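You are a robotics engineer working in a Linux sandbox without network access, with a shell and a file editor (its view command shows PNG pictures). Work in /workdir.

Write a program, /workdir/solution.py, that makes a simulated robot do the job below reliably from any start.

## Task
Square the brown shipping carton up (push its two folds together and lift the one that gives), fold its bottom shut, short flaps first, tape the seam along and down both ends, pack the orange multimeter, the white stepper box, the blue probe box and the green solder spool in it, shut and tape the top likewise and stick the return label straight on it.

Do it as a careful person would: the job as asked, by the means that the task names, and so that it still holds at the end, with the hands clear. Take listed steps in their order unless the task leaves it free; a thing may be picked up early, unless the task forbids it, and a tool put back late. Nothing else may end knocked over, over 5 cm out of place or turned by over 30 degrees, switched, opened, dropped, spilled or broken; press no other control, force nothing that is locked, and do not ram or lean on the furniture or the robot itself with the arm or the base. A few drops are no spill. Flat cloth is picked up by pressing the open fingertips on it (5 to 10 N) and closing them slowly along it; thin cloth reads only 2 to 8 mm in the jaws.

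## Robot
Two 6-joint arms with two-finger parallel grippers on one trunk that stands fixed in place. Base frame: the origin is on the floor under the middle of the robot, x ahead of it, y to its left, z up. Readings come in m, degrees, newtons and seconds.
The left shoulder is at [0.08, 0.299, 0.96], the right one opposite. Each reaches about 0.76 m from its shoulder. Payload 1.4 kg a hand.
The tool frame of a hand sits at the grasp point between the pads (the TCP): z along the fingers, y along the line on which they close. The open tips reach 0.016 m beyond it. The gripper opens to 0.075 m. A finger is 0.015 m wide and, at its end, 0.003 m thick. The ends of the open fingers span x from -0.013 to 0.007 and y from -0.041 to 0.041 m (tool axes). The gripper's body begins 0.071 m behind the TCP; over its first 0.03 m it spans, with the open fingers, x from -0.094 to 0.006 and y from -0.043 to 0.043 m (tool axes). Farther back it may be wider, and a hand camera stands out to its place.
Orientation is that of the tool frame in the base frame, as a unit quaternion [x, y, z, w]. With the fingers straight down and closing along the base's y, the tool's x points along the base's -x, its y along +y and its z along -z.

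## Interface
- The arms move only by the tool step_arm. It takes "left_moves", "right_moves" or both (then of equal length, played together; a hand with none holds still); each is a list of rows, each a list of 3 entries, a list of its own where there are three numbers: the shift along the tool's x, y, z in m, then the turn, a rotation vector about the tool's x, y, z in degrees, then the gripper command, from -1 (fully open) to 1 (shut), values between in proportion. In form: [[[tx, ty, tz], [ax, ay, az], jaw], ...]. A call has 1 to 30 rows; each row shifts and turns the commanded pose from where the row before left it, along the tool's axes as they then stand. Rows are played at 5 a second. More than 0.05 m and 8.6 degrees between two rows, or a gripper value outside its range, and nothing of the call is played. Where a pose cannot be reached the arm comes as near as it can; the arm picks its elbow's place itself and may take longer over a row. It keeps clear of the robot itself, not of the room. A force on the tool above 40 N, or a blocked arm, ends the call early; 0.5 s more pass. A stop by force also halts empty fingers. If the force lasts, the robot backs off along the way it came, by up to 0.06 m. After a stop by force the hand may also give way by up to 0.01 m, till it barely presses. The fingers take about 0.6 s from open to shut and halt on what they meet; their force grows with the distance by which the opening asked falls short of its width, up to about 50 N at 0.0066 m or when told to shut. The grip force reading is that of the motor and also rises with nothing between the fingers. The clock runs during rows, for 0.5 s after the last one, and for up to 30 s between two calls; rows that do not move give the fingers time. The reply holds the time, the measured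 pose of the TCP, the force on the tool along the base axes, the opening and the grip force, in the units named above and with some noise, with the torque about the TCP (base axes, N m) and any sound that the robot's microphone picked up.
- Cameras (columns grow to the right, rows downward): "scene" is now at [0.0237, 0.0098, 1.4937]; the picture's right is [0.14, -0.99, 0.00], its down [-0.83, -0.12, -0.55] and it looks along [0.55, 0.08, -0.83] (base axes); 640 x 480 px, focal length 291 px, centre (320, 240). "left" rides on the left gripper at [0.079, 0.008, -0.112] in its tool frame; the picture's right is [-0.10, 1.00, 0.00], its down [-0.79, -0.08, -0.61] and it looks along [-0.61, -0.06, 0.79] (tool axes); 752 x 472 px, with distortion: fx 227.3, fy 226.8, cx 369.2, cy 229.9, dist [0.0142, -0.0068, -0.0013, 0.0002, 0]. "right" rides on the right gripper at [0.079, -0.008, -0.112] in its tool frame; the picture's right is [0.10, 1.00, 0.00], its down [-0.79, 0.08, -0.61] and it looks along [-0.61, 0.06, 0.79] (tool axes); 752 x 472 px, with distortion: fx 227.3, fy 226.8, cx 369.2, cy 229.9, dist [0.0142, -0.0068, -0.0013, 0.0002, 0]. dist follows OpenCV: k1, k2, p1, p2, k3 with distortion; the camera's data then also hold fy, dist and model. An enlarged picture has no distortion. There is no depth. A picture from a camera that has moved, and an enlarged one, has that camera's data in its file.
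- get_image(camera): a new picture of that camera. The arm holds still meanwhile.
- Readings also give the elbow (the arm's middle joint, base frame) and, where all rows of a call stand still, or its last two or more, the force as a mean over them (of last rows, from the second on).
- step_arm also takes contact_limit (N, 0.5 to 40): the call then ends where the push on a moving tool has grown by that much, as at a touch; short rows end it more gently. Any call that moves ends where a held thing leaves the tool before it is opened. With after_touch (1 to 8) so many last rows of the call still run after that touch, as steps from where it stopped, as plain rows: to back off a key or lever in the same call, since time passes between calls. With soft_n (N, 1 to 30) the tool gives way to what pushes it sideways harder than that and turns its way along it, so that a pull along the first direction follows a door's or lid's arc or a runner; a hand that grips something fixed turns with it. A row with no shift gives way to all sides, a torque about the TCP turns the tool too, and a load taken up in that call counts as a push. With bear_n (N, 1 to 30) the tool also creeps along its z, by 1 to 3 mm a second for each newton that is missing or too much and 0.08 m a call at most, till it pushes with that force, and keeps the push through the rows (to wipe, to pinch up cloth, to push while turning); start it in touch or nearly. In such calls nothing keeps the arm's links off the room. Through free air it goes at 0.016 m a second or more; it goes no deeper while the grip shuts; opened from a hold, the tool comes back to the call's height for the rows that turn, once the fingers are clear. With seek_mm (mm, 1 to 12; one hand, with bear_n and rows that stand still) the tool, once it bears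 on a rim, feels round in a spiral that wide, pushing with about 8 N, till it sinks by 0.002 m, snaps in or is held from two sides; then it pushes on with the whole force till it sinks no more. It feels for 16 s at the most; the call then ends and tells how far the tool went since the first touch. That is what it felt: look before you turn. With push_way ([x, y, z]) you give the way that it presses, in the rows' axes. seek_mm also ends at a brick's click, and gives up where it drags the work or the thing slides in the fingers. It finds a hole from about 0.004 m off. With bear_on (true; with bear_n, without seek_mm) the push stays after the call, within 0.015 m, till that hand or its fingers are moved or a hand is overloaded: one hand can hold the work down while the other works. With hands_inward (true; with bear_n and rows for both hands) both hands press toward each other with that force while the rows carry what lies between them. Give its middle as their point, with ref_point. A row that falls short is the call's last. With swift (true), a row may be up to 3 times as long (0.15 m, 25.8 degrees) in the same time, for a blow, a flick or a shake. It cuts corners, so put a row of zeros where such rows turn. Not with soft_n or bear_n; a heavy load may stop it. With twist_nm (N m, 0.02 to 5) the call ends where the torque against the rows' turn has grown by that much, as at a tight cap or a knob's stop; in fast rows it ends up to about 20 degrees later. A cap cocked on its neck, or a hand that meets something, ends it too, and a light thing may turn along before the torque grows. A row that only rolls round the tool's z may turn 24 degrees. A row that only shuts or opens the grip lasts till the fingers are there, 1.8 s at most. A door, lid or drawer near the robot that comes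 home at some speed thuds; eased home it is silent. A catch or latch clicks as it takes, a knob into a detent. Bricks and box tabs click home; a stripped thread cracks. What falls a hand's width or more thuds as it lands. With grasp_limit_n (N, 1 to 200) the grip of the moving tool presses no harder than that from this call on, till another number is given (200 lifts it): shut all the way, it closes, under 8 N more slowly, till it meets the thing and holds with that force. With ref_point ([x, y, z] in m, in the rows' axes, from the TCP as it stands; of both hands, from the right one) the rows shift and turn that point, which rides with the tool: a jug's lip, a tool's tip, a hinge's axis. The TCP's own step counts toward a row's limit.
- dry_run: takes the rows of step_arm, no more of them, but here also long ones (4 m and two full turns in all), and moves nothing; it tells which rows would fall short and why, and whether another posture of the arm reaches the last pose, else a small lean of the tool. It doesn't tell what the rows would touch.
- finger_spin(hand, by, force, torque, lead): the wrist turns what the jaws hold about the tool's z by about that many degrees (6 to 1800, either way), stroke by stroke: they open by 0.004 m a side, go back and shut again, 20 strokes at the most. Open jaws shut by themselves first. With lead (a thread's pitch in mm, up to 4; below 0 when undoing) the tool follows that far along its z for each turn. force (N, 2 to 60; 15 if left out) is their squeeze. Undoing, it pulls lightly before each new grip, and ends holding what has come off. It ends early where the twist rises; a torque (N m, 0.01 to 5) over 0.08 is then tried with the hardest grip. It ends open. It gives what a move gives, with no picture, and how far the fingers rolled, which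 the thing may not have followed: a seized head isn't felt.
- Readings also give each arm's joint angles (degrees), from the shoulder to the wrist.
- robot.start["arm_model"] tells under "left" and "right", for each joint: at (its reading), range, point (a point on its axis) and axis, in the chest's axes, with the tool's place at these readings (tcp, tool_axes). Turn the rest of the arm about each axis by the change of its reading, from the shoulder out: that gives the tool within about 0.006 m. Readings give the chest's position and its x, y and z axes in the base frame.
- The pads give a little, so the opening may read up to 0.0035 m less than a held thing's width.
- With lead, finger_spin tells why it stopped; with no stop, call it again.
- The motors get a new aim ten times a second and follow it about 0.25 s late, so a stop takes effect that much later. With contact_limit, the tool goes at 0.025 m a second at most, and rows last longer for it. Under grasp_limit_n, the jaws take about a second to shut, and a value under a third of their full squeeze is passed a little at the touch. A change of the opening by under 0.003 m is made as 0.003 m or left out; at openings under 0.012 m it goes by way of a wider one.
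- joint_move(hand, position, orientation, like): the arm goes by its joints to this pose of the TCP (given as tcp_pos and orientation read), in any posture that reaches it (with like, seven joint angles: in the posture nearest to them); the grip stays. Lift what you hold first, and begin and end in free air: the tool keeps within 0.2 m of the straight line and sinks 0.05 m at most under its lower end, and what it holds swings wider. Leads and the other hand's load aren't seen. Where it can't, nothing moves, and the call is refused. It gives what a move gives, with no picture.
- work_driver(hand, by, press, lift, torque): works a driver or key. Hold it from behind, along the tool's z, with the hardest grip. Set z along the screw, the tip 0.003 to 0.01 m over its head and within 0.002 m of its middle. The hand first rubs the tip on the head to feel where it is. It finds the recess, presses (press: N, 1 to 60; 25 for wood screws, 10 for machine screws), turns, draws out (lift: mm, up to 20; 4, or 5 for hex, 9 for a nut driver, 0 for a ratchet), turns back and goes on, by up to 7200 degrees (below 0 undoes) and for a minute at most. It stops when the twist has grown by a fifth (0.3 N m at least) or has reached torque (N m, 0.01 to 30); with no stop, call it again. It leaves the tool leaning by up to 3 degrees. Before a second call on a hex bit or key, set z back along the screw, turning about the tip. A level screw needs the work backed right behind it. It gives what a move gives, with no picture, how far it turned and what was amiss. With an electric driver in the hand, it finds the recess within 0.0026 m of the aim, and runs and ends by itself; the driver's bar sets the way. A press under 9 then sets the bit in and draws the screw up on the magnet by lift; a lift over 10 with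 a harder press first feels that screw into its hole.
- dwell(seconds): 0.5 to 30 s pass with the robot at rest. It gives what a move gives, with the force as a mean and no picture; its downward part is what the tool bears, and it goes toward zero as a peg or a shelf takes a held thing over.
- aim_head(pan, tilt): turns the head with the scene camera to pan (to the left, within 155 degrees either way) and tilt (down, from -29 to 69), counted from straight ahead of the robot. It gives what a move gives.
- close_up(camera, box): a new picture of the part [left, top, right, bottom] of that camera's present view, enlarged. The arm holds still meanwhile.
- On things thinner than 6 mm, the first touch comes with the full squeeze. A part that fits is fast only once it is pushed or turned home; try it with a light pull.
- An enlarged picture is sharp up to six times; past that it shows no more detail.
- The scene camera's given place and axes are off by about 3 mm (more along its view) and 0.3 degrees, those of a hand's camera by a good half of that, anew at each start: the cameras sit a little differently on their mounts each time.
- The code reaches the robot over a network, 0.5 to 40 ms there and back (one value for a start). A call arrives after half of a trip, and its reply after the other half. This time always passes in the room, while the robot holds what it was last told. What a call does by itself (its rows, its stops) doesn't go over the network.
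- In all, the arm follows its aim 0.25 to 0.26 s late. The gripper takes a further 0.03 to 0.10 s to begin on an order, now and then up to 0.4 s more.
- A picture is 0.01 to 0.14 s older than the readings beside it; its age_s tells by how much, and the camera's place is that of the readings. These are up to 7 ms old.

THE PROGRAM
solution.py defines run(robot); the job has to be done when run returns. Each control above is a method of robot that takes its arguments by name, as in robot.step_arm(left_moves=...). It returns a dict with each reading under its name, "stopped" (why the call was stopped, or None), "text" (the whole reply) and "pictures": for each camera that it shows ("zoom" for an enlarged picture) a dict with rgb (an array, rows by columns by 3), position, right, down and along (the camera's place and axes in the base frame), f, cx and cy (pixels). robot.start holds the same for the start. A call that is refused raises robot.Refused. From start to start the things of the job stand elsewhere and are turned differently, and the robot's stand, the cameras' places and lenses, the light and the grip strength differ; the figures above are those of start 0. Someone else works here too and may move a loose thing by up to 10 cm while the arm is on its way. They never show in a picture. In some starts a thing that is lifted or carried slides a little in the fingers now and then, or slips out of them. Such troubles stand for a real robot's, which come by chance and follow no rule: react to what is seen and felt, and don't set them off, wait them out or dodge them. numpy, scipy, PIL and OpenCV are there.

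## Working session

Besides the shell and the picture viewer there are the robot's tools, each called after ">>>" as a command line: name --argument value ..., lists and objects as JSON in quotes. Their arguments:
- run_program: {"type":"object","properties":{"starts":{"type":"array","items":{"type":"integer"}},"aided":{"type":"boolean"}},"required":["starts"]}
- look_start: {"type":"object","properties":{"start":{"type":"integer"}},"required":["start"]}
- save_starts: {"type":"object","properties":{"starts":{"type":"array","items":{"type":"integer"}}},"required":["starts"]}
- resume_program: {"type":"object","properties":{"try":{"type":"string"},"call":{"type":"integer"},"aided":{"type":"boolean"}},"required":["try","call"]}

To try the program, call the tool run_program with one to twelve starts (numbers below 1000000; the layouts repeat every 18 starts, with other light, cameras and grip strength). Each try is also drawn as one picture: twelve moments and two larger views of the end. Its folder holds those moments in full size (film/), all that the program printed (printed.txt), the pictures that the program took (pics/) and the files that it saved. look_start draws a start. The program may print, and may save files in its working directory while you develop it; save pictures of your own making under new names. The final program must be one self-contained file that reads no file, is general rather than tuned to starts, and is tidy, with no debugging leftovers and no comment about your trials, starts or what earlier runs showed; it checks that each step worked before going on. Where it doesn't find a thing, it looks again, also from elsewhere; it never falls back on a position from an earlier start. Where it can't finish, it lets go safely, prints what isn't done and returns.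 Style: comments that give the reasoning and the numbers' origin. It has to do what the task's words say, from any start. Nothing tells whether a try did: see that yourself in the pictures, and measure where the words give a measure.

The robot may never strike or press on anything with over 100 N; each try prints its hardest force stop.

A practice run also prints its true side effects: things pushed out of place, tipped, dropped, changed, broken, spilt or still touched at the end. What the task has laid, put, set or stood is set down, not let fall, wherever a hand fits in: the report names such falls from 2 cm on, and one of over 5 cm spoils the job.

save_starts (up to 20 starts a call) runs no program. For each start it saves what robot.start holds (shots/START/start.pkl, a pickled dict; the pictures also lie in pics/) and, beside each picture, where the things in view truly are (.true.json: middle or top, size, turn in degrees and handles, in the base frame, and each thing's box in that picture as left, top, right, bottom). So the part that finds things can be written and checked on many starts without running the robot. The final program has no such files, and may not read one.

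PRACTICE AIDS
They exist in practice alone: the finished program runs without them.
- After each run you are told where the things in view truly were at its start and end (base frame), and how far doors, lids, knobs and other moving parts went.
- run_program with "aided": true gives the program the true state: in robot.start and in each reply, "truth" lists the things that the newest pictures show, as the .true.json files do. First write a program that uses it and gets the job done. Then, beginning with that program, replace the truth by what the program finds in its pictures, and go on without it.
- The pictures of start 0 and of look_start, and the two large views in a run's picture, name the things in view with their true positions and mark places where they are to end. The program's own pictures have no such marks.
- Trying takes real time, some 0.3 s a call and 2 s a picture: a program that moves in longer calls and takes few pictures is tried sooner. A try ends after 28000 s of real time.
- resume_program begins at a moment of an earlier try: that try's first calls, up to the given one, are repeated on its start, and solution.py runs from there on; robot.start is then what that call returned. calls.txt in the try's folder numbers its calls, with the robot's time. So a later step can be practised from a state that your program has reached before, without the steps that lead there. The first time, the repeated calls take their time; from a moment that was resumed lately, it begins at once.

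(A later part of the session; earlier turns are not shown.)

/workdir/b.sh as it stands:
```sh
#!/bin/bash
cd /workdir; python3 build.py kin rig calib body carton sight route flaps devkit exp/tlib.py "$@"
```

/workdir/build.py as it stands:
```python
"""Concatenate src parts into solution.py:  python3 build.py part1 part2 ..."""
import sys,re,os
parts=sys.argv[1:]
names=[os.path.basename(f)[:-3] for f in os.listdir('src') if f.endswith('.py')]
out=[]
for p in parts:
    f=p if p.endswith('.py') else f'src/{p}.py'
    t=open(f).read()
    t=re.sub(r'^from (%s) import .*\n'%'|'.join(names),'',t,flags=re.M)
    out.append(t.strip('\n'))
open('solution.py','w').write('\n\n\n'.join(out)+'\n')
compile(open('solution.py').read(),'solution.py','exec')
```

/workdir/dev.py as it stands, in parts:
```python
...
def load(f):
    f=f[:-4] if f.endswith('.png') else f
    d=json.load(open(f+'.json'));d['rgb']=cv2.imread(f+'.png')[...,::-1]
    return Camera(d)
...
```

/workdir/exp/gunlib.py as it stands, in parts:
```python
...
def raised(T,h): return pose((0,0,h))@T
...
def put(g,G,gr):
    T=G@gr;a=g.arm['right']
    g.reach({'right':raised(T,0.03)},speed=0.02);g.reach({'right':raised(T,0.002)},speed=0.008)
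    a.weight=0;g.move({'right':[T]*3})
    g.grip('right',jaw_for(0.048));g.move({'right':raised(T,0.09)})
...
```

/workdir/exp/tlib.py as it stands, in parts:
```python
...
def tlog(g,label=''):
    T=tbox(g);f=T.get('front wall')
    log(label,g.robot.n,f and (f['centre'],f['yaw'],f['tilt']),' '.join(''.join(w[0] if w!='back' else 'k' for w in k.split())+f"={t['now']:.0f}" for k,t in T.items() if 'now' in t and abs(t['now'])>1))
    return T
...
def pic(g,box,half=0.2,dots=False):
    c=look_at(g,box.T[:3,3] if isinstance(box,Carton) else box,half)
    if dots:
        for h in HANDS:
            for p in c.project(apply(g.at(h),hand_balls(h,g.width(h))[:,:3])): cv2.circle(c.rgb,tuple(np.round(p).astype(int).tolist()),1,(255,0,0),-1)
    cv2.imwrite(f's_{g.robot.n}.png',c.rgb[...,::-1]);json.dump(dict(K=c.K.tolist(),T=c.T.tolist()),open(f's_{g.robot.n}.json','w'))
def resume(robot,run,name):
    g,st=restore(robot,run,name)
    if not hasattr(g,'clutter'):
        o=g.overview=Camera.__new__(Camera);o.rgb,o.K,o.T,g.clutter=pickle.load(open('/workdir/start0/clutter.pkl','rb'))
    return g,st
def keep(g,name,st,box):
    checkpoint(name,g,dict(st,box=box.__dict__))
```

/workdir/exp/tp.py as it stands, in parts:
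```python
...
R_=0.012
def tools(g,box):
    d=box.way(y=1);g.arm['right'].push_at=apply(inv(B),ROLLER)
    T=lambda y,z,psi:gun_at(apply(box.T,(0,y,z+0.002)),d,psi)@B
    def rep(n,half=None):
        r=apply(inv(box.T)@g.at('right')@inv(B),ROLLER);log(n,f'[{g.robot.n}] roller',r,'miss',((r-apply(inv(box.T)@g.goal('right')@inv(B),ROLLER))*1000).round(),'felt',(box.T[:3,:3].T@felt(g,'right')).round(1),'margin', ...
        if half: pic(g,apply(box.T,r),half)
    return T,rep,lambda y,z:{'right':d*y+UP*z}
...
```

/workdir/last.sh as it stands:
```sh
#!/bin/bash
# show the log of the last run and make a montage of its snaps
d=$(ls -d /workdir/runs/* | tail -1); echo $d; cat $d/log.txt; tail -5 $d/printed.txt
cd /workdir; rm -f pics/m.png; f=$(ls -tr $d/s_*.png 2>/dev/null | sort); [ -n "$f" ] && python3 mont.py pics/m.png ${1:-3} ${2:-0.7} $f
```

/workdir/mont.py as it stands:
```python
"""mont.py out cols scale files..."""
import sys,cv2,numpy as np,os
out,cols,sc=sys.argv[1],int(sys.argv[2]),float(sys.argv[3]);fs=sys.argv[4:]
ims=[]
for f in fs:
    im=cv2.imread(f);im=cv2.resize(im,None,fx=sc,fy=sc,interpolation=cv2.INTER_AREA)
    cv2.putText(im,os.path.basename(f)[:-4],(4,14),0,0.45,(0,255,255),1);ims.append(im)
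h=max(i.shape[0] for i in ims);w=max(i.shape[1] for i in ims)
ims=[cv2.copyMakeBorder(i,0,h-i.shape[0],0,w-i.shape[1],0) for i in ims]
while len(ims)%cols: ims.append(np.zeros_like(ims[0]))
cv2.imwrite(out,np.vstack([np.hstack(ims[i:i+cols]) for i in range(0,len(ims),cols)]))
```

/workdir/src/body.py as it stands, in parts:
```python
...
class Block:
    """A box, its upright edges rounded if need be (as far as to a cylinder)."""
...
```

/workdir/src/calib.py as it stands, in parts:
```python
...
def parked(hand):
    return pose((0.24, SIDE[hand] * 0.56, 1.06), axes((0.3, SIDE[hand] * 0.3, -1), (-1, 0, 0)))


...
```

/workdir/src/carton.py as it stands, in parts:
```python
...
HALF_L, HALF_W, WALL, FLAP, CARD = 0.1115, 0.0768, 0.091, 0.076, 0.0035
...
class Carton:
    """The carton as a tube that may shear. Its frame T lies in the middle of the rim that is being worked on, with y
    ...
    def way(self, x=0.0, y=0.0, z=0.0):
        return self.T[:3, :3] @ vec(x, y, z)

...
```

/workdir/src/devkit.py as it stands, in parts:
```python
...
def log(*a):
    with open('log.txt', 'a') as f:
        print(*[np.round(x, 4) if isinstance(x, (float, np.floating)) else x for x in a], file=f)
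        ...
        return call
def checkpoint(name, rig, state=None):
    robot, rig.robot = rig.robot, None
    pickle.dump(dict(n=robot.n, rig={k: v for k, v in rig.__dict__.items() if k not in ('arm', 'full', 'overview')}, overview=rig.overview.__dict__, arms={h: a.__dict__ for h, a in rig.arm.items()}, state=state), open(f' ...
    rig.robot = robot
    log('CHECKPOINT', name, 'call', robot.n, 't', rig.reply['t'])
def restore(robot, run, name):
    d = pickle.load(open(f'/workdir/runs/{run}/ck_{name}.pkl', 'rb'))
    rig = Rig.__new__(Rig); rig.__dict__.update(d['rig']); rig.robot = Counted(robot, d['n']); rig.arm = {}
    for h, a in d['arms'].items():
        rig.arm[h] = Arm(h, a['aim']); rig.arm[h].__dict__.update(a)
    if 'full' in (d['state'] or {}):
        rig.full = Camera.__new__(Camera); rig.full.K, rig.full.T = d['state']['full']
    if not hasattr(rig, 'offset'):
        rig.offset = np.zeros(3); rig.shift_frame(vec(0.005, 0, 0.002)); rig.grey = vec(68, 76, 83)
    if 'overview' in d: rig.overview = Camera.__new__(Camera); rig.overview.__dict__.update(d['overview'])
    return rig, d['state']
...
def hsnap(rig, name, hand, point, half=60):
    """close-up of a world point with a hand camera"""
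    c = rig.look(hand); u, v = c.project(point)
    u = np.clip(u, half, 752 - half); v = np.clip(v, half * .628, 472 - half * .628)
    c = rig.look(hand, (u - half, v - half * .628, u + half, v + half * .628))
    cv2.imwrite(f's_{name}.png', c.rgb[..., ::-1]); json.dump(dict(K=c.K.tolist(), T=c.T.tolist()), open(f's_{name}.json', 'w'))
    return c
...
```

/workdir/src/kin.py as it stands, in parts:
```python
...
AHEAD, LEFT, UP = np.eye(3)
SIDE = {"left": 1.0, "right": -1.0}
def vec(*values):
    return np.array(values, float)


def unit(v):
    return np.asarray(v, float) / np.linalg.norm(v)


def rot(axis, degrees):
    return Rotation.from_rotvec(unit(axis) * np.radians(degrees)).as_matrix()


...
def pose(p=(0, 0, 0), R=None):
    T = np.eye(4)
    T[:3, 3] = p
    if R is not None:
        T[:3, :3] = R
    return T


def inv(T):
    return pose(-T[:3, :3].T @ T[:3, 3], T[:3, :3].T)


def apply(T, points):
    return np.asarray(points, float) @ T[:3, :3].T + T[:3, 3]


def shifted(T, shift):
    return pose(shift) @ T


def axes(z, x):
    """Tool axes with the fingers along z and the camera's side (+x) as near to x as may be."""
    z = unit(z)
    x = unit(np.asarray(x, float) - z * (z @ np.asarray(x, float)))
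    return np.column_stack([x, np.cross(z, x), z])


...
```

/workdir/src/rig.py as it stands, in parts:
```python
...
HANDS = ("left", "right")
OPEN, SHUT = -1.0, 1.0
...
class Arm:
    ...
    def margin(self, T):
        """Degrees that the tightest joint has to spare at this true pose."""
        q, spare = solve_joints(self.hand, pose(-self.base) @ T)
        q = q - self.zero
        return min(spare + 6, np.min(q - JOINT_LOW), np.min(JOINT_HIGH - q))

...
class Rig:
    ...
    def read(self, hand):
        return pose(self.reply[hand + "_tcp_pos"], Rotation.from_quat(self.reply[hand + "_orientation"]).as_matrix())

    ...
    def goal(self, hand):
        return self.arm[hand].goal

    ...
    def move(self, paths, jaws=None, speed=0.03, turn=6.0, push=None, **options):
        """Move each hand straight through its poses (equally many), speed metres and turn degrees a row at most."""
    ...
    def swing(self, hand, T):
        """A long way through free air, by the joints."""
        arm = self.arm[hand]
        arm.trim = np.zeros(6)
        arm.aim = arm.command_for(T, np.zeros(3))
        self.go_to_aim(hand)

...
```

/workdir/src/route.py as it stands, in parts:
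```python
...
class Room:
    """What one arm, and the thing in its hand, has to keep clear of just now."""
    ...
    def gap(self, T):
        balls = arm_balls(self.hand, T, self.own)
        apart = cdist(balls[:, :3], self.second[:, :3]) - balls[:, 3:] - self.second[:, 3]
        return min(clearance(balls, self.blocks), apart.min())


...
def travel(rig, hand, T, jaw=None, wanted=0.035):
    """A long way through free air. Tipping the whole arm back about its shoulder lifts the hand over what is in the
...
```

```bash
cd /workdir; ./last.sh 2 0.7
```

```text
/workdir/runs/080_start0
gripped [806] r: p[ 0.3787 -0.344   0.7648] miss[-0.   0.7 -1.2] F[ 0.58 -2.6   5.68] w0.0217
astride margin 53.6808 41.32
astride [817] l: p[0.3743 0.0057 0.8418] miss[-10.1  -3.8  -5.3] F[-0.1 -0.3 13.7] w0.0503
 818 ([0.484, 0.029, 0.787], -37.0, 90) kw=93 ktf=90 rtf=90 rw=87 kbf=90 ltf=90 ftf=90 lbf=90 fbf=90 lw=87
CHECKPOINT astride call 818 t 1060.1
before [823] roller [-0.0016 -0.1317 -0.0438] miss [-2. -0. -1.] felt [0.3 0.1 0. ] margin 38
on wall [825] roller [-0.0012 -0.1236 -0.0447] miss [-1. -0. -2.] felt [0.  4.1 0.1] margin 39
  NOTE call 826 heard: rip, snap, rip, rip ([47.2, 14.1, 0.0, 134.1, -21.9, 97.1, 8.3], [4.9, 27.0, 0.0, 101.6, -17.3, 41.0, -10.3])
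up [826] roller [-0.0003 -0.1232 -0.0119] miss [-0.  0. -6.] felt [-0.9  4.   0.4] margin 39
  NOTE call 829 heard: rip ([47.2, 14.1, 0.0, 134.1, -21.9, 97.1, 8.3], [7.0, 19.3, 0.0, 98.3, -7.3, 42.7, -9.3])
on top [829] roller [ 0.0038 -0.1017  0.0143] miss [ 4. -0.  2.] felt [-0.5 -0.2 -4.5] margin 41
  NOTE call 830 heard: rip, rip ([47.2, 14.1, 0.0, 134.1, -21.9, 97.1, 8.3], [7.0, 19.5, 0.0, 99.2, -9.2, 42.9, -8.5])
laid [830] roller [ 0.0031 -0.0494  0.0151] miss [ 3. -9.  3.] felt [ 0.   0.5 -4. ] margin 47
 832 ([0.484, 0.029, 0.787], -37.0, 90) kw=93 ktf=90 rtf=90 rw=87 kbf=90 ltf=90 ftf=90 lbf=90 fbf=90 lw=87
hold margin 35.3513
side [840] l: p[0.449  0.0462 0.8399] miss[-3.3  1.  -5.6] F[ 3.4 -0.4 13.3] w0.0
 841 ([0.484, 0.029, 0.787], -37.0, 90) kw=93 ktf=90 rtf=90 rw=87 kbf=90 ltf=90 ftf=90 lbf=90 fbf=90 lw=87
  NOTE call 842 heard: rip, rip, rip, rip ([16.5, 39.9, 0.0, 99.7, 10.6, 36.5, 11.3], [13.3, 10.3, 0.0, 111.2, -14.3, 49.6, -6.6])
end [843] roller [0.0046 0.0935 0.0157] miss [ 5. -7.  4.] felt [-1.   0.9 -3.8] margin 41
 845 ([0.484, 0.029, 0.787], -37.0, 90) kw=93 ktf=90 rtf=90 rw=87 kbf=90 ltf=90 ftf=90 lbf=90 fbf=90 lw=87
  NOTE call 846 heard: rip ([16.4, 39.9, 0.0, 99.8, 10.4, 36.4, 11.3], [61.0, -7.1, 0.0, 133.9, -25.1, 102.7, -22.1])
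edge [846] roller [0.0042 0.0999 0.0156] miss [ 4. -8.  4.] felt [-1.1  1.1 -3.9] margin 41
round [848] roller [ 0.0006  0.1293 -0.0151] miss [ 1.  1. -5.] felt [-1.4  0.9  1.9] margin 40
  NOTE call 849 heard: rip ([16.4, 39.9, 0.0, 99.9, 10.3, 36.3, 11.4], [82.1, 11.5, 0.0, 134.7, -44.0, 127.3, -37.4])
wall [849] roller [ 0.0021  0.1243 -0.0151] miss [ 2.  1. -3.] felt [-1.1 -3.4  0.7] margin 39
  NOTE call 850 heard: rip, snap, rip ([16.4, 39.9, 0.0, 99.9, 10.2, 36.3, 11.4], [81.1, 11.5, 0.0, 135.6, -45.5, 126.6, -38.4])
down [850] roller [ 0.0045  0.1251 -0.0514] miss [ 5.  2. -3.] felt [-2.1 -2.8  1.3] margin 34
 852 ([0.484, 0.029, 0.787], -37.0, 90) kw=93 ktf=90 rtf=90 rw=87 kbf=90 ltf=90 ftf=90 lbf=90 fbf=90 lw=87
CHECKPOINT down call 852 t 1114.4
```

View /workdir/pics/m.png

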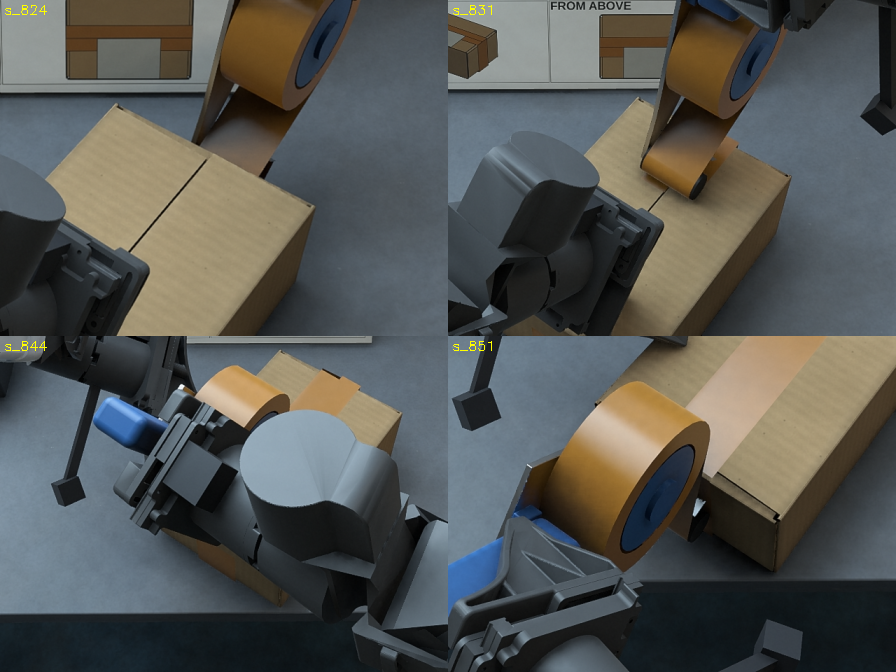

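```bash
cd /workdir; grep -h "heard\|roller" runs/059_start0/log.txt runs/060_start0/log.txt | cut -c1-90; python3 - <<'E'
import cv2
a=cv2.imread('runs/080_start0/s_844.png');print(a.shape)
b=cv2.imread('runs/080_start0/s_831.png')
import numpy as np
cv2.imwrite('pics/m.png',np.hstack([cv2.resize(a[0:200,350:600],None,fx=2,fy=2),cv2.resize(b[120:320,250:500],None,fx=2,fy=2)]))
E
```

```text
before [318] roller [-0.0004 -0.1314 -0.0439] miss [-0.  0. -1.] felt [-0.   0.  -0.1] mar
on wall [320] roller [-0.0012 -0.1242 -0.0447] miss [-1. -1. -2.] felt [ 0.3  4.1 -0.2] ma
  NOTE call 321 heard: rip
up [321] roller [-0.0037 -0.1229 -0.0143] miss [-4.  1. -8.] felt [-0.2  4.1  1. ] margin 
  NOTE call 322 heard: rip
  NOTE call 324 heard: rip
on top [324] roller [-0.001  -0.1008  0.0147] miss [-1.  1.  3.] felt [ 0.7  0.  -4.5] mar
  NOTE call 325 heard: rip, rip
laid [325] roller [-0.0006 -0.0471  0.0146] miss [-1. -7.  3.] felt [ 0.9  0.6 -4.5] margi
  NOTE call 336 heard: rip, rip, rip, rip
end [337] roller [0.001  0.0967 0.0157] miss [ 1. -3.  4.] felt [-0.8  0.6 -3.6] margin 54
edge [340] roller [0.0001 0.1025 0.0154] miss [ 0. -5.  3.] felt [-1.   0.9 -3.4] margin 5
round [342] roller [-0.0024  0.1299 -0.0146] miss [-2.  1. -5.] felt [-0.4  0.1  0.9] marg
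  NOTE call 343 heard: rip
wall [343] roller [ 0.0002  0.1245 -0.0121] miss [ 0.  1. -0.] felt [-0.1 -4.1 -0.2] margi
  NOTE call 344 heard: rip
down [344] roller [ 0.0014  0.125  -0.0464] miss [1. 2. 2.] felt [-0.2 -4.1 -0.3] margin 4
off [348] roller [-0.0024  0.1327 -0.0577] miss [-2.  1. -4.] felt [ 0.  -0.1  0.5] margin
a [349] roller [ 0.0024  0.1421 -0.0602] miss [2. 4. 3.] felt [-0.4 -0.2 -0.1] margin 41
b [350] roller [ 0.013   0.1612 -0.0433] miss [13. 16. 17.] felt [-1.3 -1.3 -0.3] margin 4
c [352] roller [ 0.0173  0.1707 -0.0294] miss [17. 12. 24.] felt [ 0.4 -0.8 -3.1] margin 4
d [354] roller [-0.004   0.1773 -0.0198] miss [-4.  4. -2.] felt [-1.1 -0.7  1.2] margin 5
  NOTE call 356 heard: snap
e [356] roller [-0.0023  0.1774  0.0572] miss [-2.  4. -5.] felt [-2.4 -1.   2.6] margin 6
(480, 640, 3)
```

View /workdir/pics/m.png

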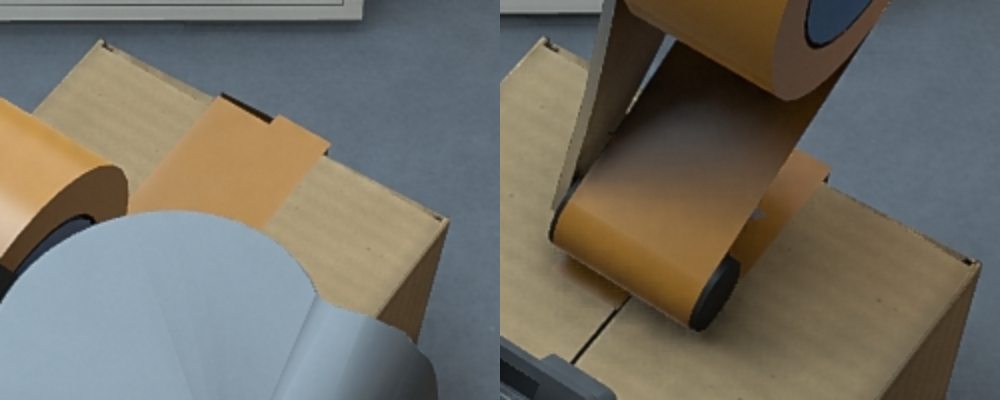

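```bash
cd /workdir; cat > exp/e43.py <<'E'
def view(g,h,point,frm,half=70):
    """put the hand camera at frm looking at point"""
    best=None
    z=unit(point-frm)
    for roll in range(0,360,15):
        C=pose(frm,axes(z,rot(z,roll)@unit(np.cross(z,UP))))
        s=SIDE[h];R=np.column_stack([(-0.10*s,1,0),(-0.79,-0.08*s,-0.61),(-0.61,-0.06*s,0.79)]);R=Rotation.from_matrix(R).as_matrix()
        T=C@inv(pose((0.079,0.008*s,-0.112),R))
        m=min(g.arm[h].margin(T),25)+min(Room(g,h).gap(T),0.03)*1000
        if best is None or m>best[0]: best=(m,T)
    log('view',best[0]);travel(g,h,best[1]);g.move({h:[best[1]]*2});hsnap(g,f'{g.robot.n}',h,point,half)
def trial(robot):
    g,st=resume(robot,'080_start0','down');box=Carton(**st['box'])
    T,rep,F=tools(g,box);y1=HALF_L+R_
    g.move({'right':[T(y1+0.002,-0.05,-47)]*2},speed=0.005,push=F(0,0))
    g.move({'right':[T(y1+0.008,-0.056,-47)]*2},speed=0.005);rep('off')
    g.move({'right':[T(y1+0.035,-0.05,-30)]*2},speed=0.005,turn=3);rep('a')
    g.move({'right':[T(y1+0.05,-0.02,-10)]*2},speed=0.005,turn=3);rep('d')
    g.move({'right':[T(y1+0.05,0.06,5)]*2},speed=0.01,turn=3);rep('e');tlog(g)
    L=g.goal('left');g.move({'left':[shifted(L,0.003*UP)]*2},push={'left':Z});g.move({'left':shifted(L,0.05*UP)});g.swing('left',parked('left'))
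    G2=pose((0.36,-0.38,0.771),rot(UP,62));g.move({'right':[shifted(g.goal('right'),0.04*UP),raised(G2@B,0.25),raised(G2@B,0.06)]});put(g,G2,B)
    g.swing('right',parked('right'));pic(g,box,0.14);tlog(g)
    box=replace(box,far=90,near=90,left=90,right=90);g.world={'carton':box}
    for h in HANDS: g.arm[h].load=np.zeros((0,4))
    keep(g,'taped',st,box)
    p=apply(box.T,(0,HALF_L,-0.045));view(g,'left',p,p+box.way(0,0.14,0.14))
    travel(g,'left',parked('left'))
    p=apply(box.T,(0,-HALF_L,-0.045));view(g,'right',p,p+box.way(-0.12,-0.10,0.14))
E
./b.sh exp/gunlib.py exp/tp.py exp/e43.py
```

```text
(no output)
```

>>> resume_program --try "080_start0" --call 852 --aided true

```text
start 0: the program crashed; ended at 1153 s after 24 calls; force stops 0; side effects: none; picture: runs/081_start0/film.png
truly, at the start (base frame, m): brown shipping carton middle [0.487, 0.125, 0.742], turned -90.0 degrees; orange multimeter middle [0.372, 0.333, 0.755], turned 164.0 degrees; brown shipping carton inside top [0.447, 0.125, 0.818], turned -90.0 degrees; white stepper box middle [0.362, 0.445, 0.759], turned -40.0 degrees; blue probe box middle [0.495, 0.316, 0.752], turned -167.0 degrees; green solder spool middle [0.492, -0.36, 0.754], turned -75.0 degrees; return label middle [0.597, 0.36, 0.815], turned -90.0 degrees; brown shipping carton back bottom flap middle [0.403, -0.025, 0.751], turned to 0.0 degrees (shut 90.0, open 0.0); brown shipping carton left bottom flap middle [0.407, 0.16, 0.748], turned to 0.0 degrees (shut 90.0, open 0.0); brown shipping carton front bottom flap middle [0.403, 0.125, 0.742], turned to 0.0 degrees (shut 90.0, open 0.0); brown shipping carton back wall middle [0.487, -0.025, 0.751], turned to 178.0 degrees (shut 90.0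, open 0.0); brown shipping carton left wall middle [0.487, 0.16, 0.748], turned to 2.0 degrees (shut 90.0, open 0.0); brown shipping carton left top flap middle [0.567, 0.16, 0.748], turned to 0.0 degrees (shut 90.0, open 0.0); brown shipping carton back top flap middle [0.571, -0.025, 0.751], turned to 0.0 degrees (shut 90.0, open 0.0); white sleeve middle [0.399, 0.586, 0.762], turned 90.0 degrees; label feeder middle [0.623, 0.36, 0.777], turned -90.0 degrees
truly, at the end (base frame, m): brown shipping carton middle [0.484, 0.029, 0.787], turned -37.0 degrees; return label middle [0.597, 0.36, 0.815], turned -90.0 degrees; white sleeve middle [0.399, 0.586, 0.762], turned 90.0 degrees; white sleeve middle [0.399, 0.612, 0.762], turned 90.0 degrees; digit tube middle [0.457, -0.565, 0.778], turned -104.0 degrees; white sleeve middle [0.399, 0.638, 0.762], turned 90.0 degrees; digit tube middle [0.457, -0.519, 0.778], turned -82.0 degrees; digit tube middle [0.457, -0.611, 0.778], turned -65.0 degrees; white sleeve middle [0.399, 0.664, 0.762], turned 90.0 degrees; ball castor middle [0.444, 0.625, 0.765], turned -90.0 degrees; red thumb nut middle [0.358, 0.734, 0.746], turned -90.0 degrees; digit tube middle [0.509, -0.565, 0.778], turned -78.0 degrees; digit tube middle [0.509, -0.519, 0.778], turned -95.0 degrees; digit tube middle [0.509, -0.611, 0.778], turned -118.0 degrees; tube rack middle [0.483, -0.565, 0.748], turned -90.0 degrees; red thumb nut middle [0.409, 0.734, 0.746], turned -90.0 degrees
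truly, parts that move: brown shipping carton back bottom flap turns from 90 (shut) to 0 (open) degrees: 0 at the start, 0 to 90 on the way, 90 at the end; brown shipping carton left bottom flap turns from 90 (shut) to 0 (open) degrees: 0 at the start, 0 to 0 on the way, 0 at the end; brown shipping carton front bottom flap turns from 90 (shut) to 0 (open) degrees: 0 at the start, 0 to 90 on the way, 90 at the end; brown shipping carton back wall turns from 90 (shut) to 0 (open) degrees: 178 at the start, 92.6 to 178 on the way, 92.6 at the end; brown shipping carton left wall turns from 90 (shut) to 0 (open) degrees: 2 at the start, 2 to 87.4 on the way, 87.4 at the end; brown shipping carton left top flap turns from 90 (shut) to 0 (open) degrees: 0 at the start, 0 to 90 on the way, 89.8 at the end; brown shipping carton back top flap turns from 90 (shut) to 0 (open) degrees: 0 at the start, 0 to 90.3 on the way, 90.1 at the end; brown shipping carton right top flap turns from 90 (shut) to 0 (open) degrees: 88.5 at the start, 88.5 to 90 on the way, 89.8 at the end
Traceback (most recent call last):
  File "solution.py", line 876, in run
    try: trial(robot)
         ~~~~~^^^^^^^
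  File "solution.py", line 1009, in trial
    keep(g,'taped',st,box)
    ~~~~^^^^^^^^^^^^^^^^^^
  File "solution.py", line 911, in keep
    checkpoint(name,g,dict(st,box=box.__dict__))
    ~~~~~~~~~~^^^^^^^^^^^^^^^^^^^^^^^^^^^^^^^^^^
  File "solution.py", line 832, in checkpoint
    pickle.dump(dict(n=robot.n, rig={k: v for k, v in rig.__dict__.items() if k not in ('arm', 'full', 'overview')}, overview=rig.overview.__dict__, arms={h: a.__dict__ for h, a in rig.arm.items()}, state=state), open(f'ck_{name}.pkl', 'wb'))
    ~~~~~~~~~~~^^^^^^^^^^^^^^^^^^^^^^^^^^^^^^^^^^^^^^^^^^^^^^^^^^^^^^^^^^^^^^^^^^^^^^^^^^^^^^^^^^^^^^^^^^^^^^^^^^^^^^^^^^^^^^^^^^^^^^^^^^^^^^^^^^^^^^^^^^^^^^^^^^^^^^^^^^^^^^^^^^^^^^^^^^^^^^^^^^^^^^^^^^^^^^^^^^^^^^^^^^^^^^^^^^^^^^^^^^^^^^^^^^^
_pickle.PicklingError: Can't pickle <class '<run_path>.Carton'>: import of module '<run_path>' failed
```

```bash
cd /workdir; ./last.sh 2 0.8 | cut -c1-150
```

```text
/workdir/runs/081_start0
off [854] roller [ 0.0016  0.1311 -0.0598] miss [ 2. -0. -6.] felt [-1.7  1.1  1.4] margin 33
a [855] roller [ 0.0051  0.1607 -0.0463] miss [5. 2. 2.] felt [-0.1 -0.1 -0.6] margin 37
d [856] roller [ 0.0004  0.1743 -0.0214] miss [ 0.  1. -3.] felt [-3.7 -0.2  4.1] margin 39
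  NOTE call 857 heard: snap ([16.4, 39.9, 0.0, 100.0, 10.1, 36.2, 11.4], [60.9, -5.3, 0.0, 136.6, -27.8, 98.4, -5.6])
e [857] roller [-0.0007  0.1728  0.0593] miss [-1. -1. -3.] felt [-1.4 -0.4  1.3] margin 52
 858 ([0.484, 0.029, 0.787], -37.0, 90) ftf=90 ltf=90 lw=87 ktf=90 rtf=90 kbf=90 kw=93 rw=87
 876 ([0.484, 0.029, 0.787], -37.0, 90) 
    ~~~~~~~~~~^^^^^^^^^^^^^^^^^^^^^^^^^^^^^^^^^^
  File "solution.py", line 832, in checkpoint
    pickle.dump(dict(n=robot.n, rig={k: v for k, v in rig.__dict__.items() if k not in ('arm', 'full', 'overview')}, overview=rig.overview.__dict__, a
    ~~~~~~~~~~~^^^^^^^^^^^^^^^^^^^^^^^^^^^^^^^^^^^^^^^^^^^^^^^^^^^^^^^^^^^^^^^^^^^^^^^^^^^^^^^^^^^^^^^^^^^^^^^^^^^^^^^^^^^^^^^^^^^^^^^^^^^^^^^^^^^^^^^
_pickle.PicklingError: Can't pickle <class '<run_path>.Carton'>: import of module '<run_path>' failed
```

View /workdir/pics/m.png

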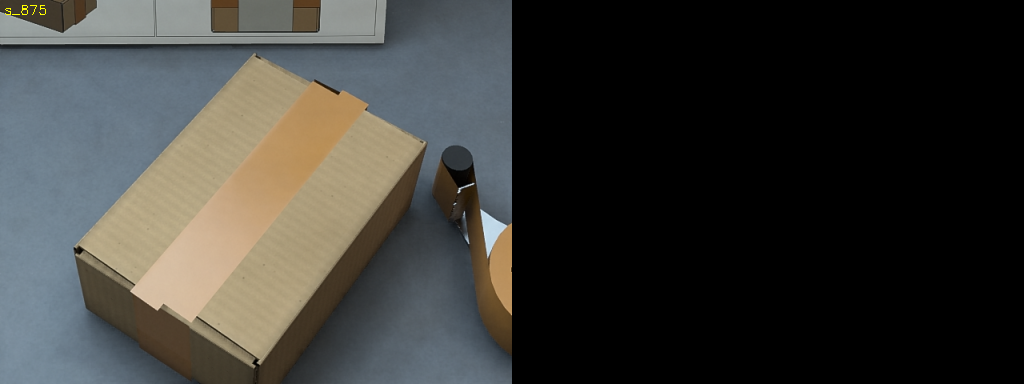

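```bash
cd /workdir; python3 - <<'E'
s=open('src/devkit.py').read()
s=s.replace("def checkpoint(",'''class Pk(pickle.Pickler):
    def persistent_id(self, o): return o.__name__ if isinstance(o, type) and globals().get(o.__name__) is o and o.__module__ == Pk.__module__ else None
class Unpk(pickle.Unpickler):
    def persistent_load(self, n): return globals()[n]
def dump(o, f): Pk(f).dump(o); f.close()
def checkpoint(''').replace("    pickle.dump(dict(n=robot.n","    dump(dict(n=robot.n").replace("d = pickle.load(open(f'/workdir/runs/{run}/ck_{name}.pkl', 'rb'))","d = Unpk(open(f'/workdir/runs/{run}/ck_{name}.pkl', 'rb')).load()")
open('src/devkit.py','w').write(s)
E
./b.sh exp/gunlib.py exp/tp.py exp/e43.py
```

```text
(no output)
```

>>> resume_program --try "080_start0" --call 852 --aided true

```text
start 0: the program ran to its end; ended at 1175 s after 32 calls; force stops 0; side effects: none; picture: runs/082_start0/film.png
truly, at the start (base frame, m): brown shipping carton middle [0.487, 0.125, 0.742], turned -90.0 degrees; orange multimeter middle [0.372, 0.333, 0.755], turned 164.0 degrees; brown shipping carton inside top [0.447, 0.125, 0.818], turned -90.0 degrees; white stepper box middle [0.362, 0.445, 0.759], turned -40.0 degrees; blue probe box middle [0.495, 0.316, 0.752], turned -167.0 degrees; green solder spool middle [0.492, -0.36, 0.754], turned -75.0 degrees; return label middle [0.597, 0.36, 0.815], turned -90.0 degrees; brown shipping carton back bottom flap middle [0.403, -0.025, 0.751], turned to 0.0 degrees (shut 90.0, open 0.0); brown shipping carton left bottom flap middle [0.407, 0.16, 0.748], turned to 0.0 degrees (shut 90.0, open 0.0); brown shipping carton front bottom flap middle [0.403, 0.125, 0.742], turned to 0.0 degrees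 (shut 90.0, open 0.0); brown shipping carton back wall middle [0.487, -0.025, 0.751], turned to 178.0 degrees (shut 90.0, open 0.0); brown shipping carton left wall middle [0.487, 0.16, 0.748], turned to 2.0 degrees (shut 90.0, open 0.0); brown shipping carton left top flap middle [0.567, 0.16, 0.748], turned to 0.0 degrees (shut 90.0, open 0.0); brown shipping carton back top flap middle [0.571, -0.025, 0.751], turned to 0.0 degrees (shut 90.0, open 0.0); white sleeve middle [0.399, 0.586, 0.762], turned 90.0 degrees; label feeder middle [0.623, 0.36, 0.777], turned -90.0 degrees
truly, at the end (base frame, m): return label middle [0.597, 0.36, 0.815], turned -90.0 degrees; brown shipping carton right wall middle [0.53, -0.101, 0.787], turned to 87.4 degrees (shut 90.0, open 0.0); brown shipping carton right top flap middle [0.498, -0.079, 0.829], turned to 89.8 degrees (shut 90.0, open 0.0); brown shipping carton right bottom flap middle [0.498, -0.079, 0.745], turned to 89.7 degrees (shut 90.0, open 0.0); brown shipping carton back top flap middle [0.42, -0.067, 0.833], turned to 90.1 degrees (shut 90.0, open 0.0); brown shipping carton back wall middle [0.397, -0.097, 0.787], turned to 92.6 degrees (shut 90.0, open 0.0); brown shipping carton front top flap middle [0.461, -0.001, 0.833], turned to 90.1 degrees (shut 90.0, open 0.0); blue tape gun middle [0.385, -0.297, 0.769], turned 62.0 degrees; brown shipping carton left top flap middle [0.382, 0.011, 0.829], turned to 89.8 degrees (shut 90.0, open 0.0); brown shipping carton left wall middle [0.35, 0.033, 0.787], turned to 87.4 degrees (shut 90.0, open 0.0); carton leaflet middle [0.753, 0.05, 0.873], turned -90.0 degrees; white sleeve middle [0.399, 0.586, 0.762], turned 90.0 degrees; white sleeve middle [0.399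, 0.612, 0.762], turned 90.0 degrees; white sleeve middle [0.399, 0.638, 0.762], turned 90.0 degrees; white sleeve middle [0.399, 0.664, 0.762], turned 90.0 degrees; digit tube middle [0.509, -0.519, 0.778], turned -95.0 degrees
truly, parts that move: brown shipping carton back bottom flap turns from 90 (shut) to 0 (open) degrees: 0 at the start, 0 to 0 on the way, 0 at the end; brown shipping carton left bottom flap turns from 90 (shut) to 0 (open) degrees: 0 at the start, 0 to 89.7 on the way, 89.7 at the end; brown shipping carton front bottom flap turns from 90 (shut) to 0 (open) degrees: 0 at the start, 0 to 0 on the way, 0 at the end; brown shipping carton back wall turns from 90 (shut) to 0 (open) degrees: 178 at the start, 92.6 to 178 on the way, 92.6 at the end; brown shipping carton left wall turns from 90 (shut) to 0 (open) degrees: 2 at the start, 2 to 87.4 on the way, 87.4 at the end; brown shipping carton left top flap turns from 90 (shut) to 0 (open) degrees: 0 at the start, 0 to 89.8 on the way, 89.8 at the end; brown shipping carton back top flap turns from 90 (shut) to 0 (open) degrees: 0 at the start, 0 to 90.2 on the way, 90.1 at the end; brown shipping carton front top flap turns from 90 (shut) to 0 (open) degrees: 90.2 at the start, 90.1 to 90.2 on the way, 90.1 at the end
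```

```bash
cd /workdir; rm runs/082_start0/s_875.png; ./last.sh 2 0.8 | cut -c1-150 | tail -7
```

```text
  NOTE call 857 heard: snap ([16.4, 39.9, 0.0, 100.0, 10.1, 36.2, 11.4], [60.9, -5.2, 0.0, 136.4, -27.8, 98.5, -5.5])
e [857] roller [0.     0.1733 0.0596] miss [ 0. -0. -2.] felt [-2.  -0.5  1.9] margin 52
 858 ([0.484, 0.029, 0.787], -37.0, 90) ftf=90 ltf=90 lw=87 ktf=90 kw=93
 873 ([0.484, 0.029, 0.787], -37.0, 90) 
CHECKPOINT taped call 873 t 1149.1
view 48.7032
view 25.4149rm: cannot remove 'runs/082_start0/s_875.png': No such file or directory
```

View /workdir/pics/m.png

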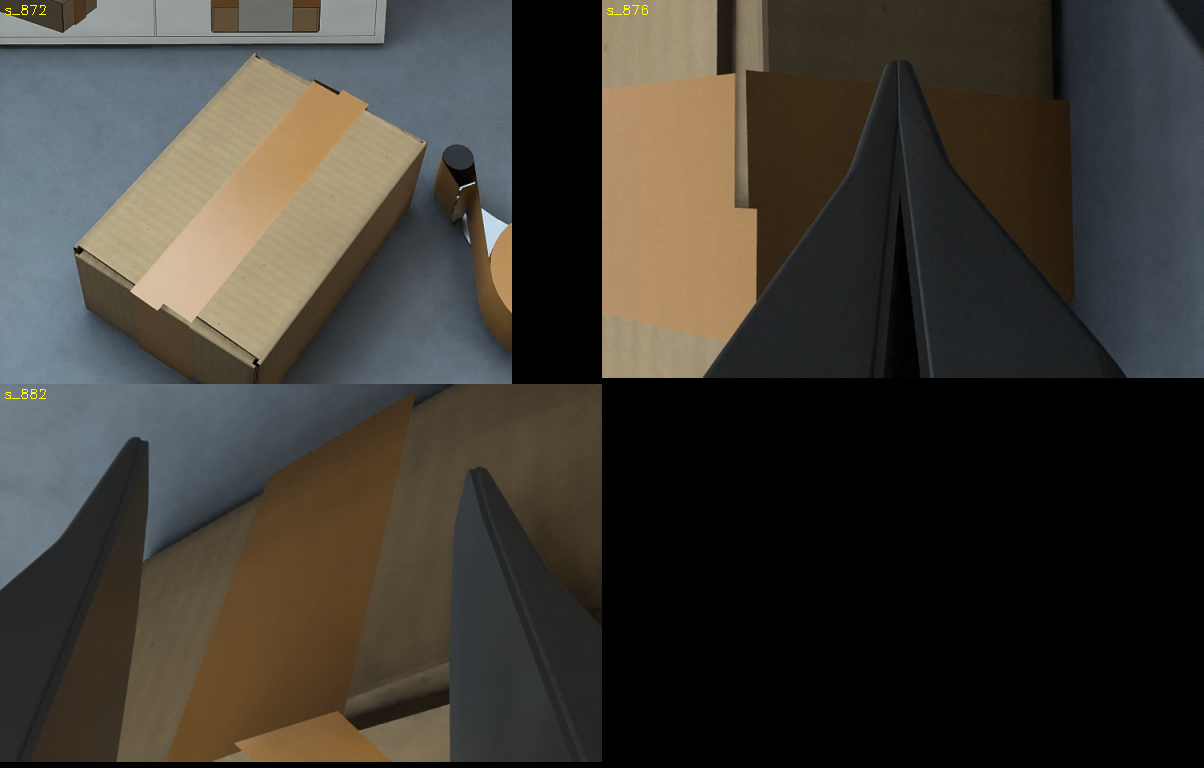

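```bash
cd /workdir; python3 - <<'E'
import json,glob
for f in sorted(glob.glob('shots/0/pics/*.true.json')):
    d=json.load(open(f))
    for t in (d if isinstance(d,list) else d.get('things',d)):
        if 'label' in t['name'] or 'leaflet' in t['name']: print(f[-22:],t)
E
cat >> exp/tlib.py <<'E'
def view(g,h,point,frm,half=70):
    """put the hand camera at frm looking at point"""
    best=None
    z=unit(point-frm)
    for roll in range(0,360,15):
        C=pose(frm,axes(z,rot(z,roll)@unit(np.cross(z,UP))))
        s=SIDE[h];R=np.column_stack([(-0.10*s,1,0),(-0.79,-0.08*s,-0.61),(-0.61,-0.06*s,0.79)]);R=Rotation.from_matrix(R).as_matrix()
        T=C@inv(pose((0.079,0.008*s,-0.112),R))
        m=min(g.arm[h].margin(T),25)+min(Room(g,h).gap(T),0.03)*1000
        if best is None or m>best[0]: best=(m,T)
    log('view',best[0]);travel(g,h,best[1],OPEN);g.move({h:[best[1]]*2});return hsnap(g,f'{g.robot.n}',h,point,half)
class Fixed:
    def __init__(self,*b): self.b=list(b)
    def blocks(self): return self.b
E
cat > exp/e44.py <<'E'
def trial(robot):
    g,st=resume(robot,'082_start0','taped');box=Carton(**st['box'])
    g.world['feeder']=Fixed(Block('feeder',pose((0.627,0.363,0.777)),(0.17,0.12,0.078)))
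    p=vec(0.57,0.363,0.812)
    pic(g,vec(0.6,0.36,0.8),0.08);pic(g,vec(0.74,0.05,0.85),0.13)
    view(g,'left',p,p+vec(-0.2,0,0.03),110)
    view(g,'left',p,p+vec(-0.08,-0.2,0.06),110)
E
./b.sh exp/e44.py
```

```text
ics/000_left.true.json {'name': 'return label', 'centre': [0.597, 0.36, 0.815], 'size': [0.076, 0.114, 0.0], 'yaw': -90.0, 'tilt': 0, 'foot_top_z': [0.814, 0.816], 'box': [405, 287, 442, 303]}
ics/000_left.true.json {'name': 'label feeder', 'centre': [0.623, 0.36, 0.777], 'size': [0.12, 0.118, 0.075], 'yaw': -90.0, 'tilt': 0, 'foot_top_z': [0.74, 0.815], 'box': [390, 269, 440, 304]}
cs/000_right.true.json {'name': 'return label', 'centre': [0.597, 0.36, 0.815], 'size': [0.076, 0.114, 0.0], 'yaw': -90.0, 'tilt': 0, 'foot_top_z': [0.814, 0.816], 'box': [506, 313, 572, 345]}
cs/000_right.true.json {'name': 'label feeder', 'centre': [0.623, 0.36, 0.777], 'size': [0.12, 0.118, 0.075], 'yaw': -90.0, 'tilt': 0, 'foot_top_z': [0.74, 0.815], 'box': [502, 293, 570, 349]}
cs/000_scene.true.json {'name': 'return label', 'centre': [0.597, 0.36, 0.815], 'size': [0.076, 0.114, 0.0], 'yaw': -90.0, 'tilt': 0, 'foot_top_z': [0.814, 0.816], 'box': [220, 180, 249, 201]}
cs/000_scene.true.json {'name': 'label feeder', 'centre': [0.623, 0.36, 0.777], 'size': [0.12, 0.118, 0.075], 'yaw': -90.0, 'tilt': 0, 'foot_top_z': [0.74, 0.815], 'box': [217, 174, 262, 216]}
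```

>>> resume_program --try "082_start0" --call 873 --aided true

```text
start 0: the program ran to its end; ended at 1170 s after 12 calls; force stops 0; side effects: none; picture: runs/083_start0/film.png
truly, at the start (base frame, m): brown shipping carton middle [0.487, 0.125, 0.742], turned -90.0 degrees; orange multimeter middle [0.372, 0.333, 0.755], turned 164.0 degrees; brown shipping carton inside top [0.447, 0.125, 0.818], turned -90.0 degrees; white stepper box middle [0.362, 0.445, 0.759], turned -40.0 degrees; blue probe box middle [0.495, 0.316, 0.752], turned -167.0 degrees; green solder spool middle [0.492, -0.36, 0.754], turned -75.0 degrees; return label middle [0.597, 0.36, 0.815], turned -90.0 degrees; brown shipping carton back bottom flap middle [0.403, -0.025, 0.751], turned to 0.0 degrees (shut 90.0, open 0.0); brown shipping carton left bottom flap middle [0.407, 0.16, 0.748], turned to 0.0 degrees (shut 90.0, open 0.0); brown shipping carton front bottom flap middle [0.403, 0.125, 0.742], turned to 0.0 degrees (shut 90.0, open 0.0); brown shipping carton back wall middle [0.487, -0.025, 0.751], turned to 178.0 degrees (shut 90.0, open 0.0); brown shipping carton left wall middle [0.487, 0.16, 0.748], turned to 2.0 degrees (shut 90.0, open 0.0); brown shipping carton left top flap middle [0.567, 0.16, 0.748], turned to 0.0 degrees (shut 90.0, open 0.0); brown shipping carton back top flap middle [0.571, -0.025, 0.751], turned to 0.0 degrees (shut 90.0, open 0.0); white sleeve middle [0.399, 0.586, 0.762], turned 90.0 degrees; label feeder middle [0.623, 0.36, 0.777], turned -90.0 degrees
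truly, at the end (base frame, m): return label middle [0.597, 0.36, 0.815], turned -90.0 degrees; label feeder middle [0.623, 0.36, 0.777], turned -90.0 degrees; brown shipping carton front top flap middle [0.461, -0.001, 0.833], turned to 90.1 degrees (shut 90.0, open 0.0); carton leaflet middle [0.753, 0.05, 0.873], turned -90.0 degrees; brown shipping carton left top flap middle [0.382, 0.011, 0.829], turned to 89.8 degrees (shut 90.0, open 0.0); brown shipping carton left wall middle [0.351, 0.033, 0.787], turned to 87.4 degrees (shut 90.0, open 0.0); drive wheel middle [0.59, 0.597, 0.779], turned -180.0 degrees; lithium cell middle [0.53, 0.625, 0.759], turned -90.0 degrees; parts rack middle [0.502, 0.625, 0.754], turned -90.0 degrees; brown shipping carton right top flap middle [0.498, -0.079, 0.829], turned to 89.8 degrees (shut 90.0, open 0.0); brown shipping carton back top flap middle [0.42, -0.067, 0.833], turned to 90.1 degrees (shut 90.0, open 0.0); digit tube middle [0.457, -0.565, 0.778], turned -104.0 degrees; digit tube middle [0.457, -0.519, 0.778], turned -82.0 degrees; digit tube middle [0.457, -0.611, 0.778], turned -65.0 degrees; brown shipping carton back bottom flap middle [0.42, -0.067, 0.742], turned to 90.0 degrees (shut 90.0, open 0.0); drive wheel middle [0.59, 0.654, 0.779], turned -180.0 degrees
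truly, parts that move: brown shipping carton back bottom flap turns from 90 (shut) to 0 (open) degrees: 0 at the start, 0 to 90 on the way, 90 at the end; brown shipping carton left bottom flap turns from 90 (shut) to 0 (open) degrees: 0 at the start, 0 to 0 on the way, 0 at the end; brown shipping carton front bottom flap turns from 90 (shut) to 0 (open) degrees: 0 at the start, 0 to 0 on the way, 0 at the end; brown shipping carton back wall turns from 90 (shut) to 0 (open) degrees: 178 at the start, 92.6 to 178 on the way, 92.6 at the end; brown shipping carton left wall turns from 90 (shut) to 0 (open) degrees: 2 at the start, 2 to 87.4 on the way, 87.4 at the end; brown shipping carton left top flap turns from 90 (shut) to 0 (open) degrees: 0 at the start, 0 to 89.8 on the way, 89.8 at the end; brown shipping carton back top flap turns from 90 (shut) to 0 (open) degrees: 0 at the start, 0 to 90.2 on the way, 90.1 at the end; brown shipping carton front top flap turns from 90 (shut) to 0 (open) degrees: 90.2 at the start, 90.1 to 90.2 on the way, 90.1 at the end
```

```bash
cd /workdir; ./last.sh 2 0.9 | cut -c1-150 | tail -7
```

```text
/workdir/runs/083_start0
view 45.1817
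view 50.1396
```

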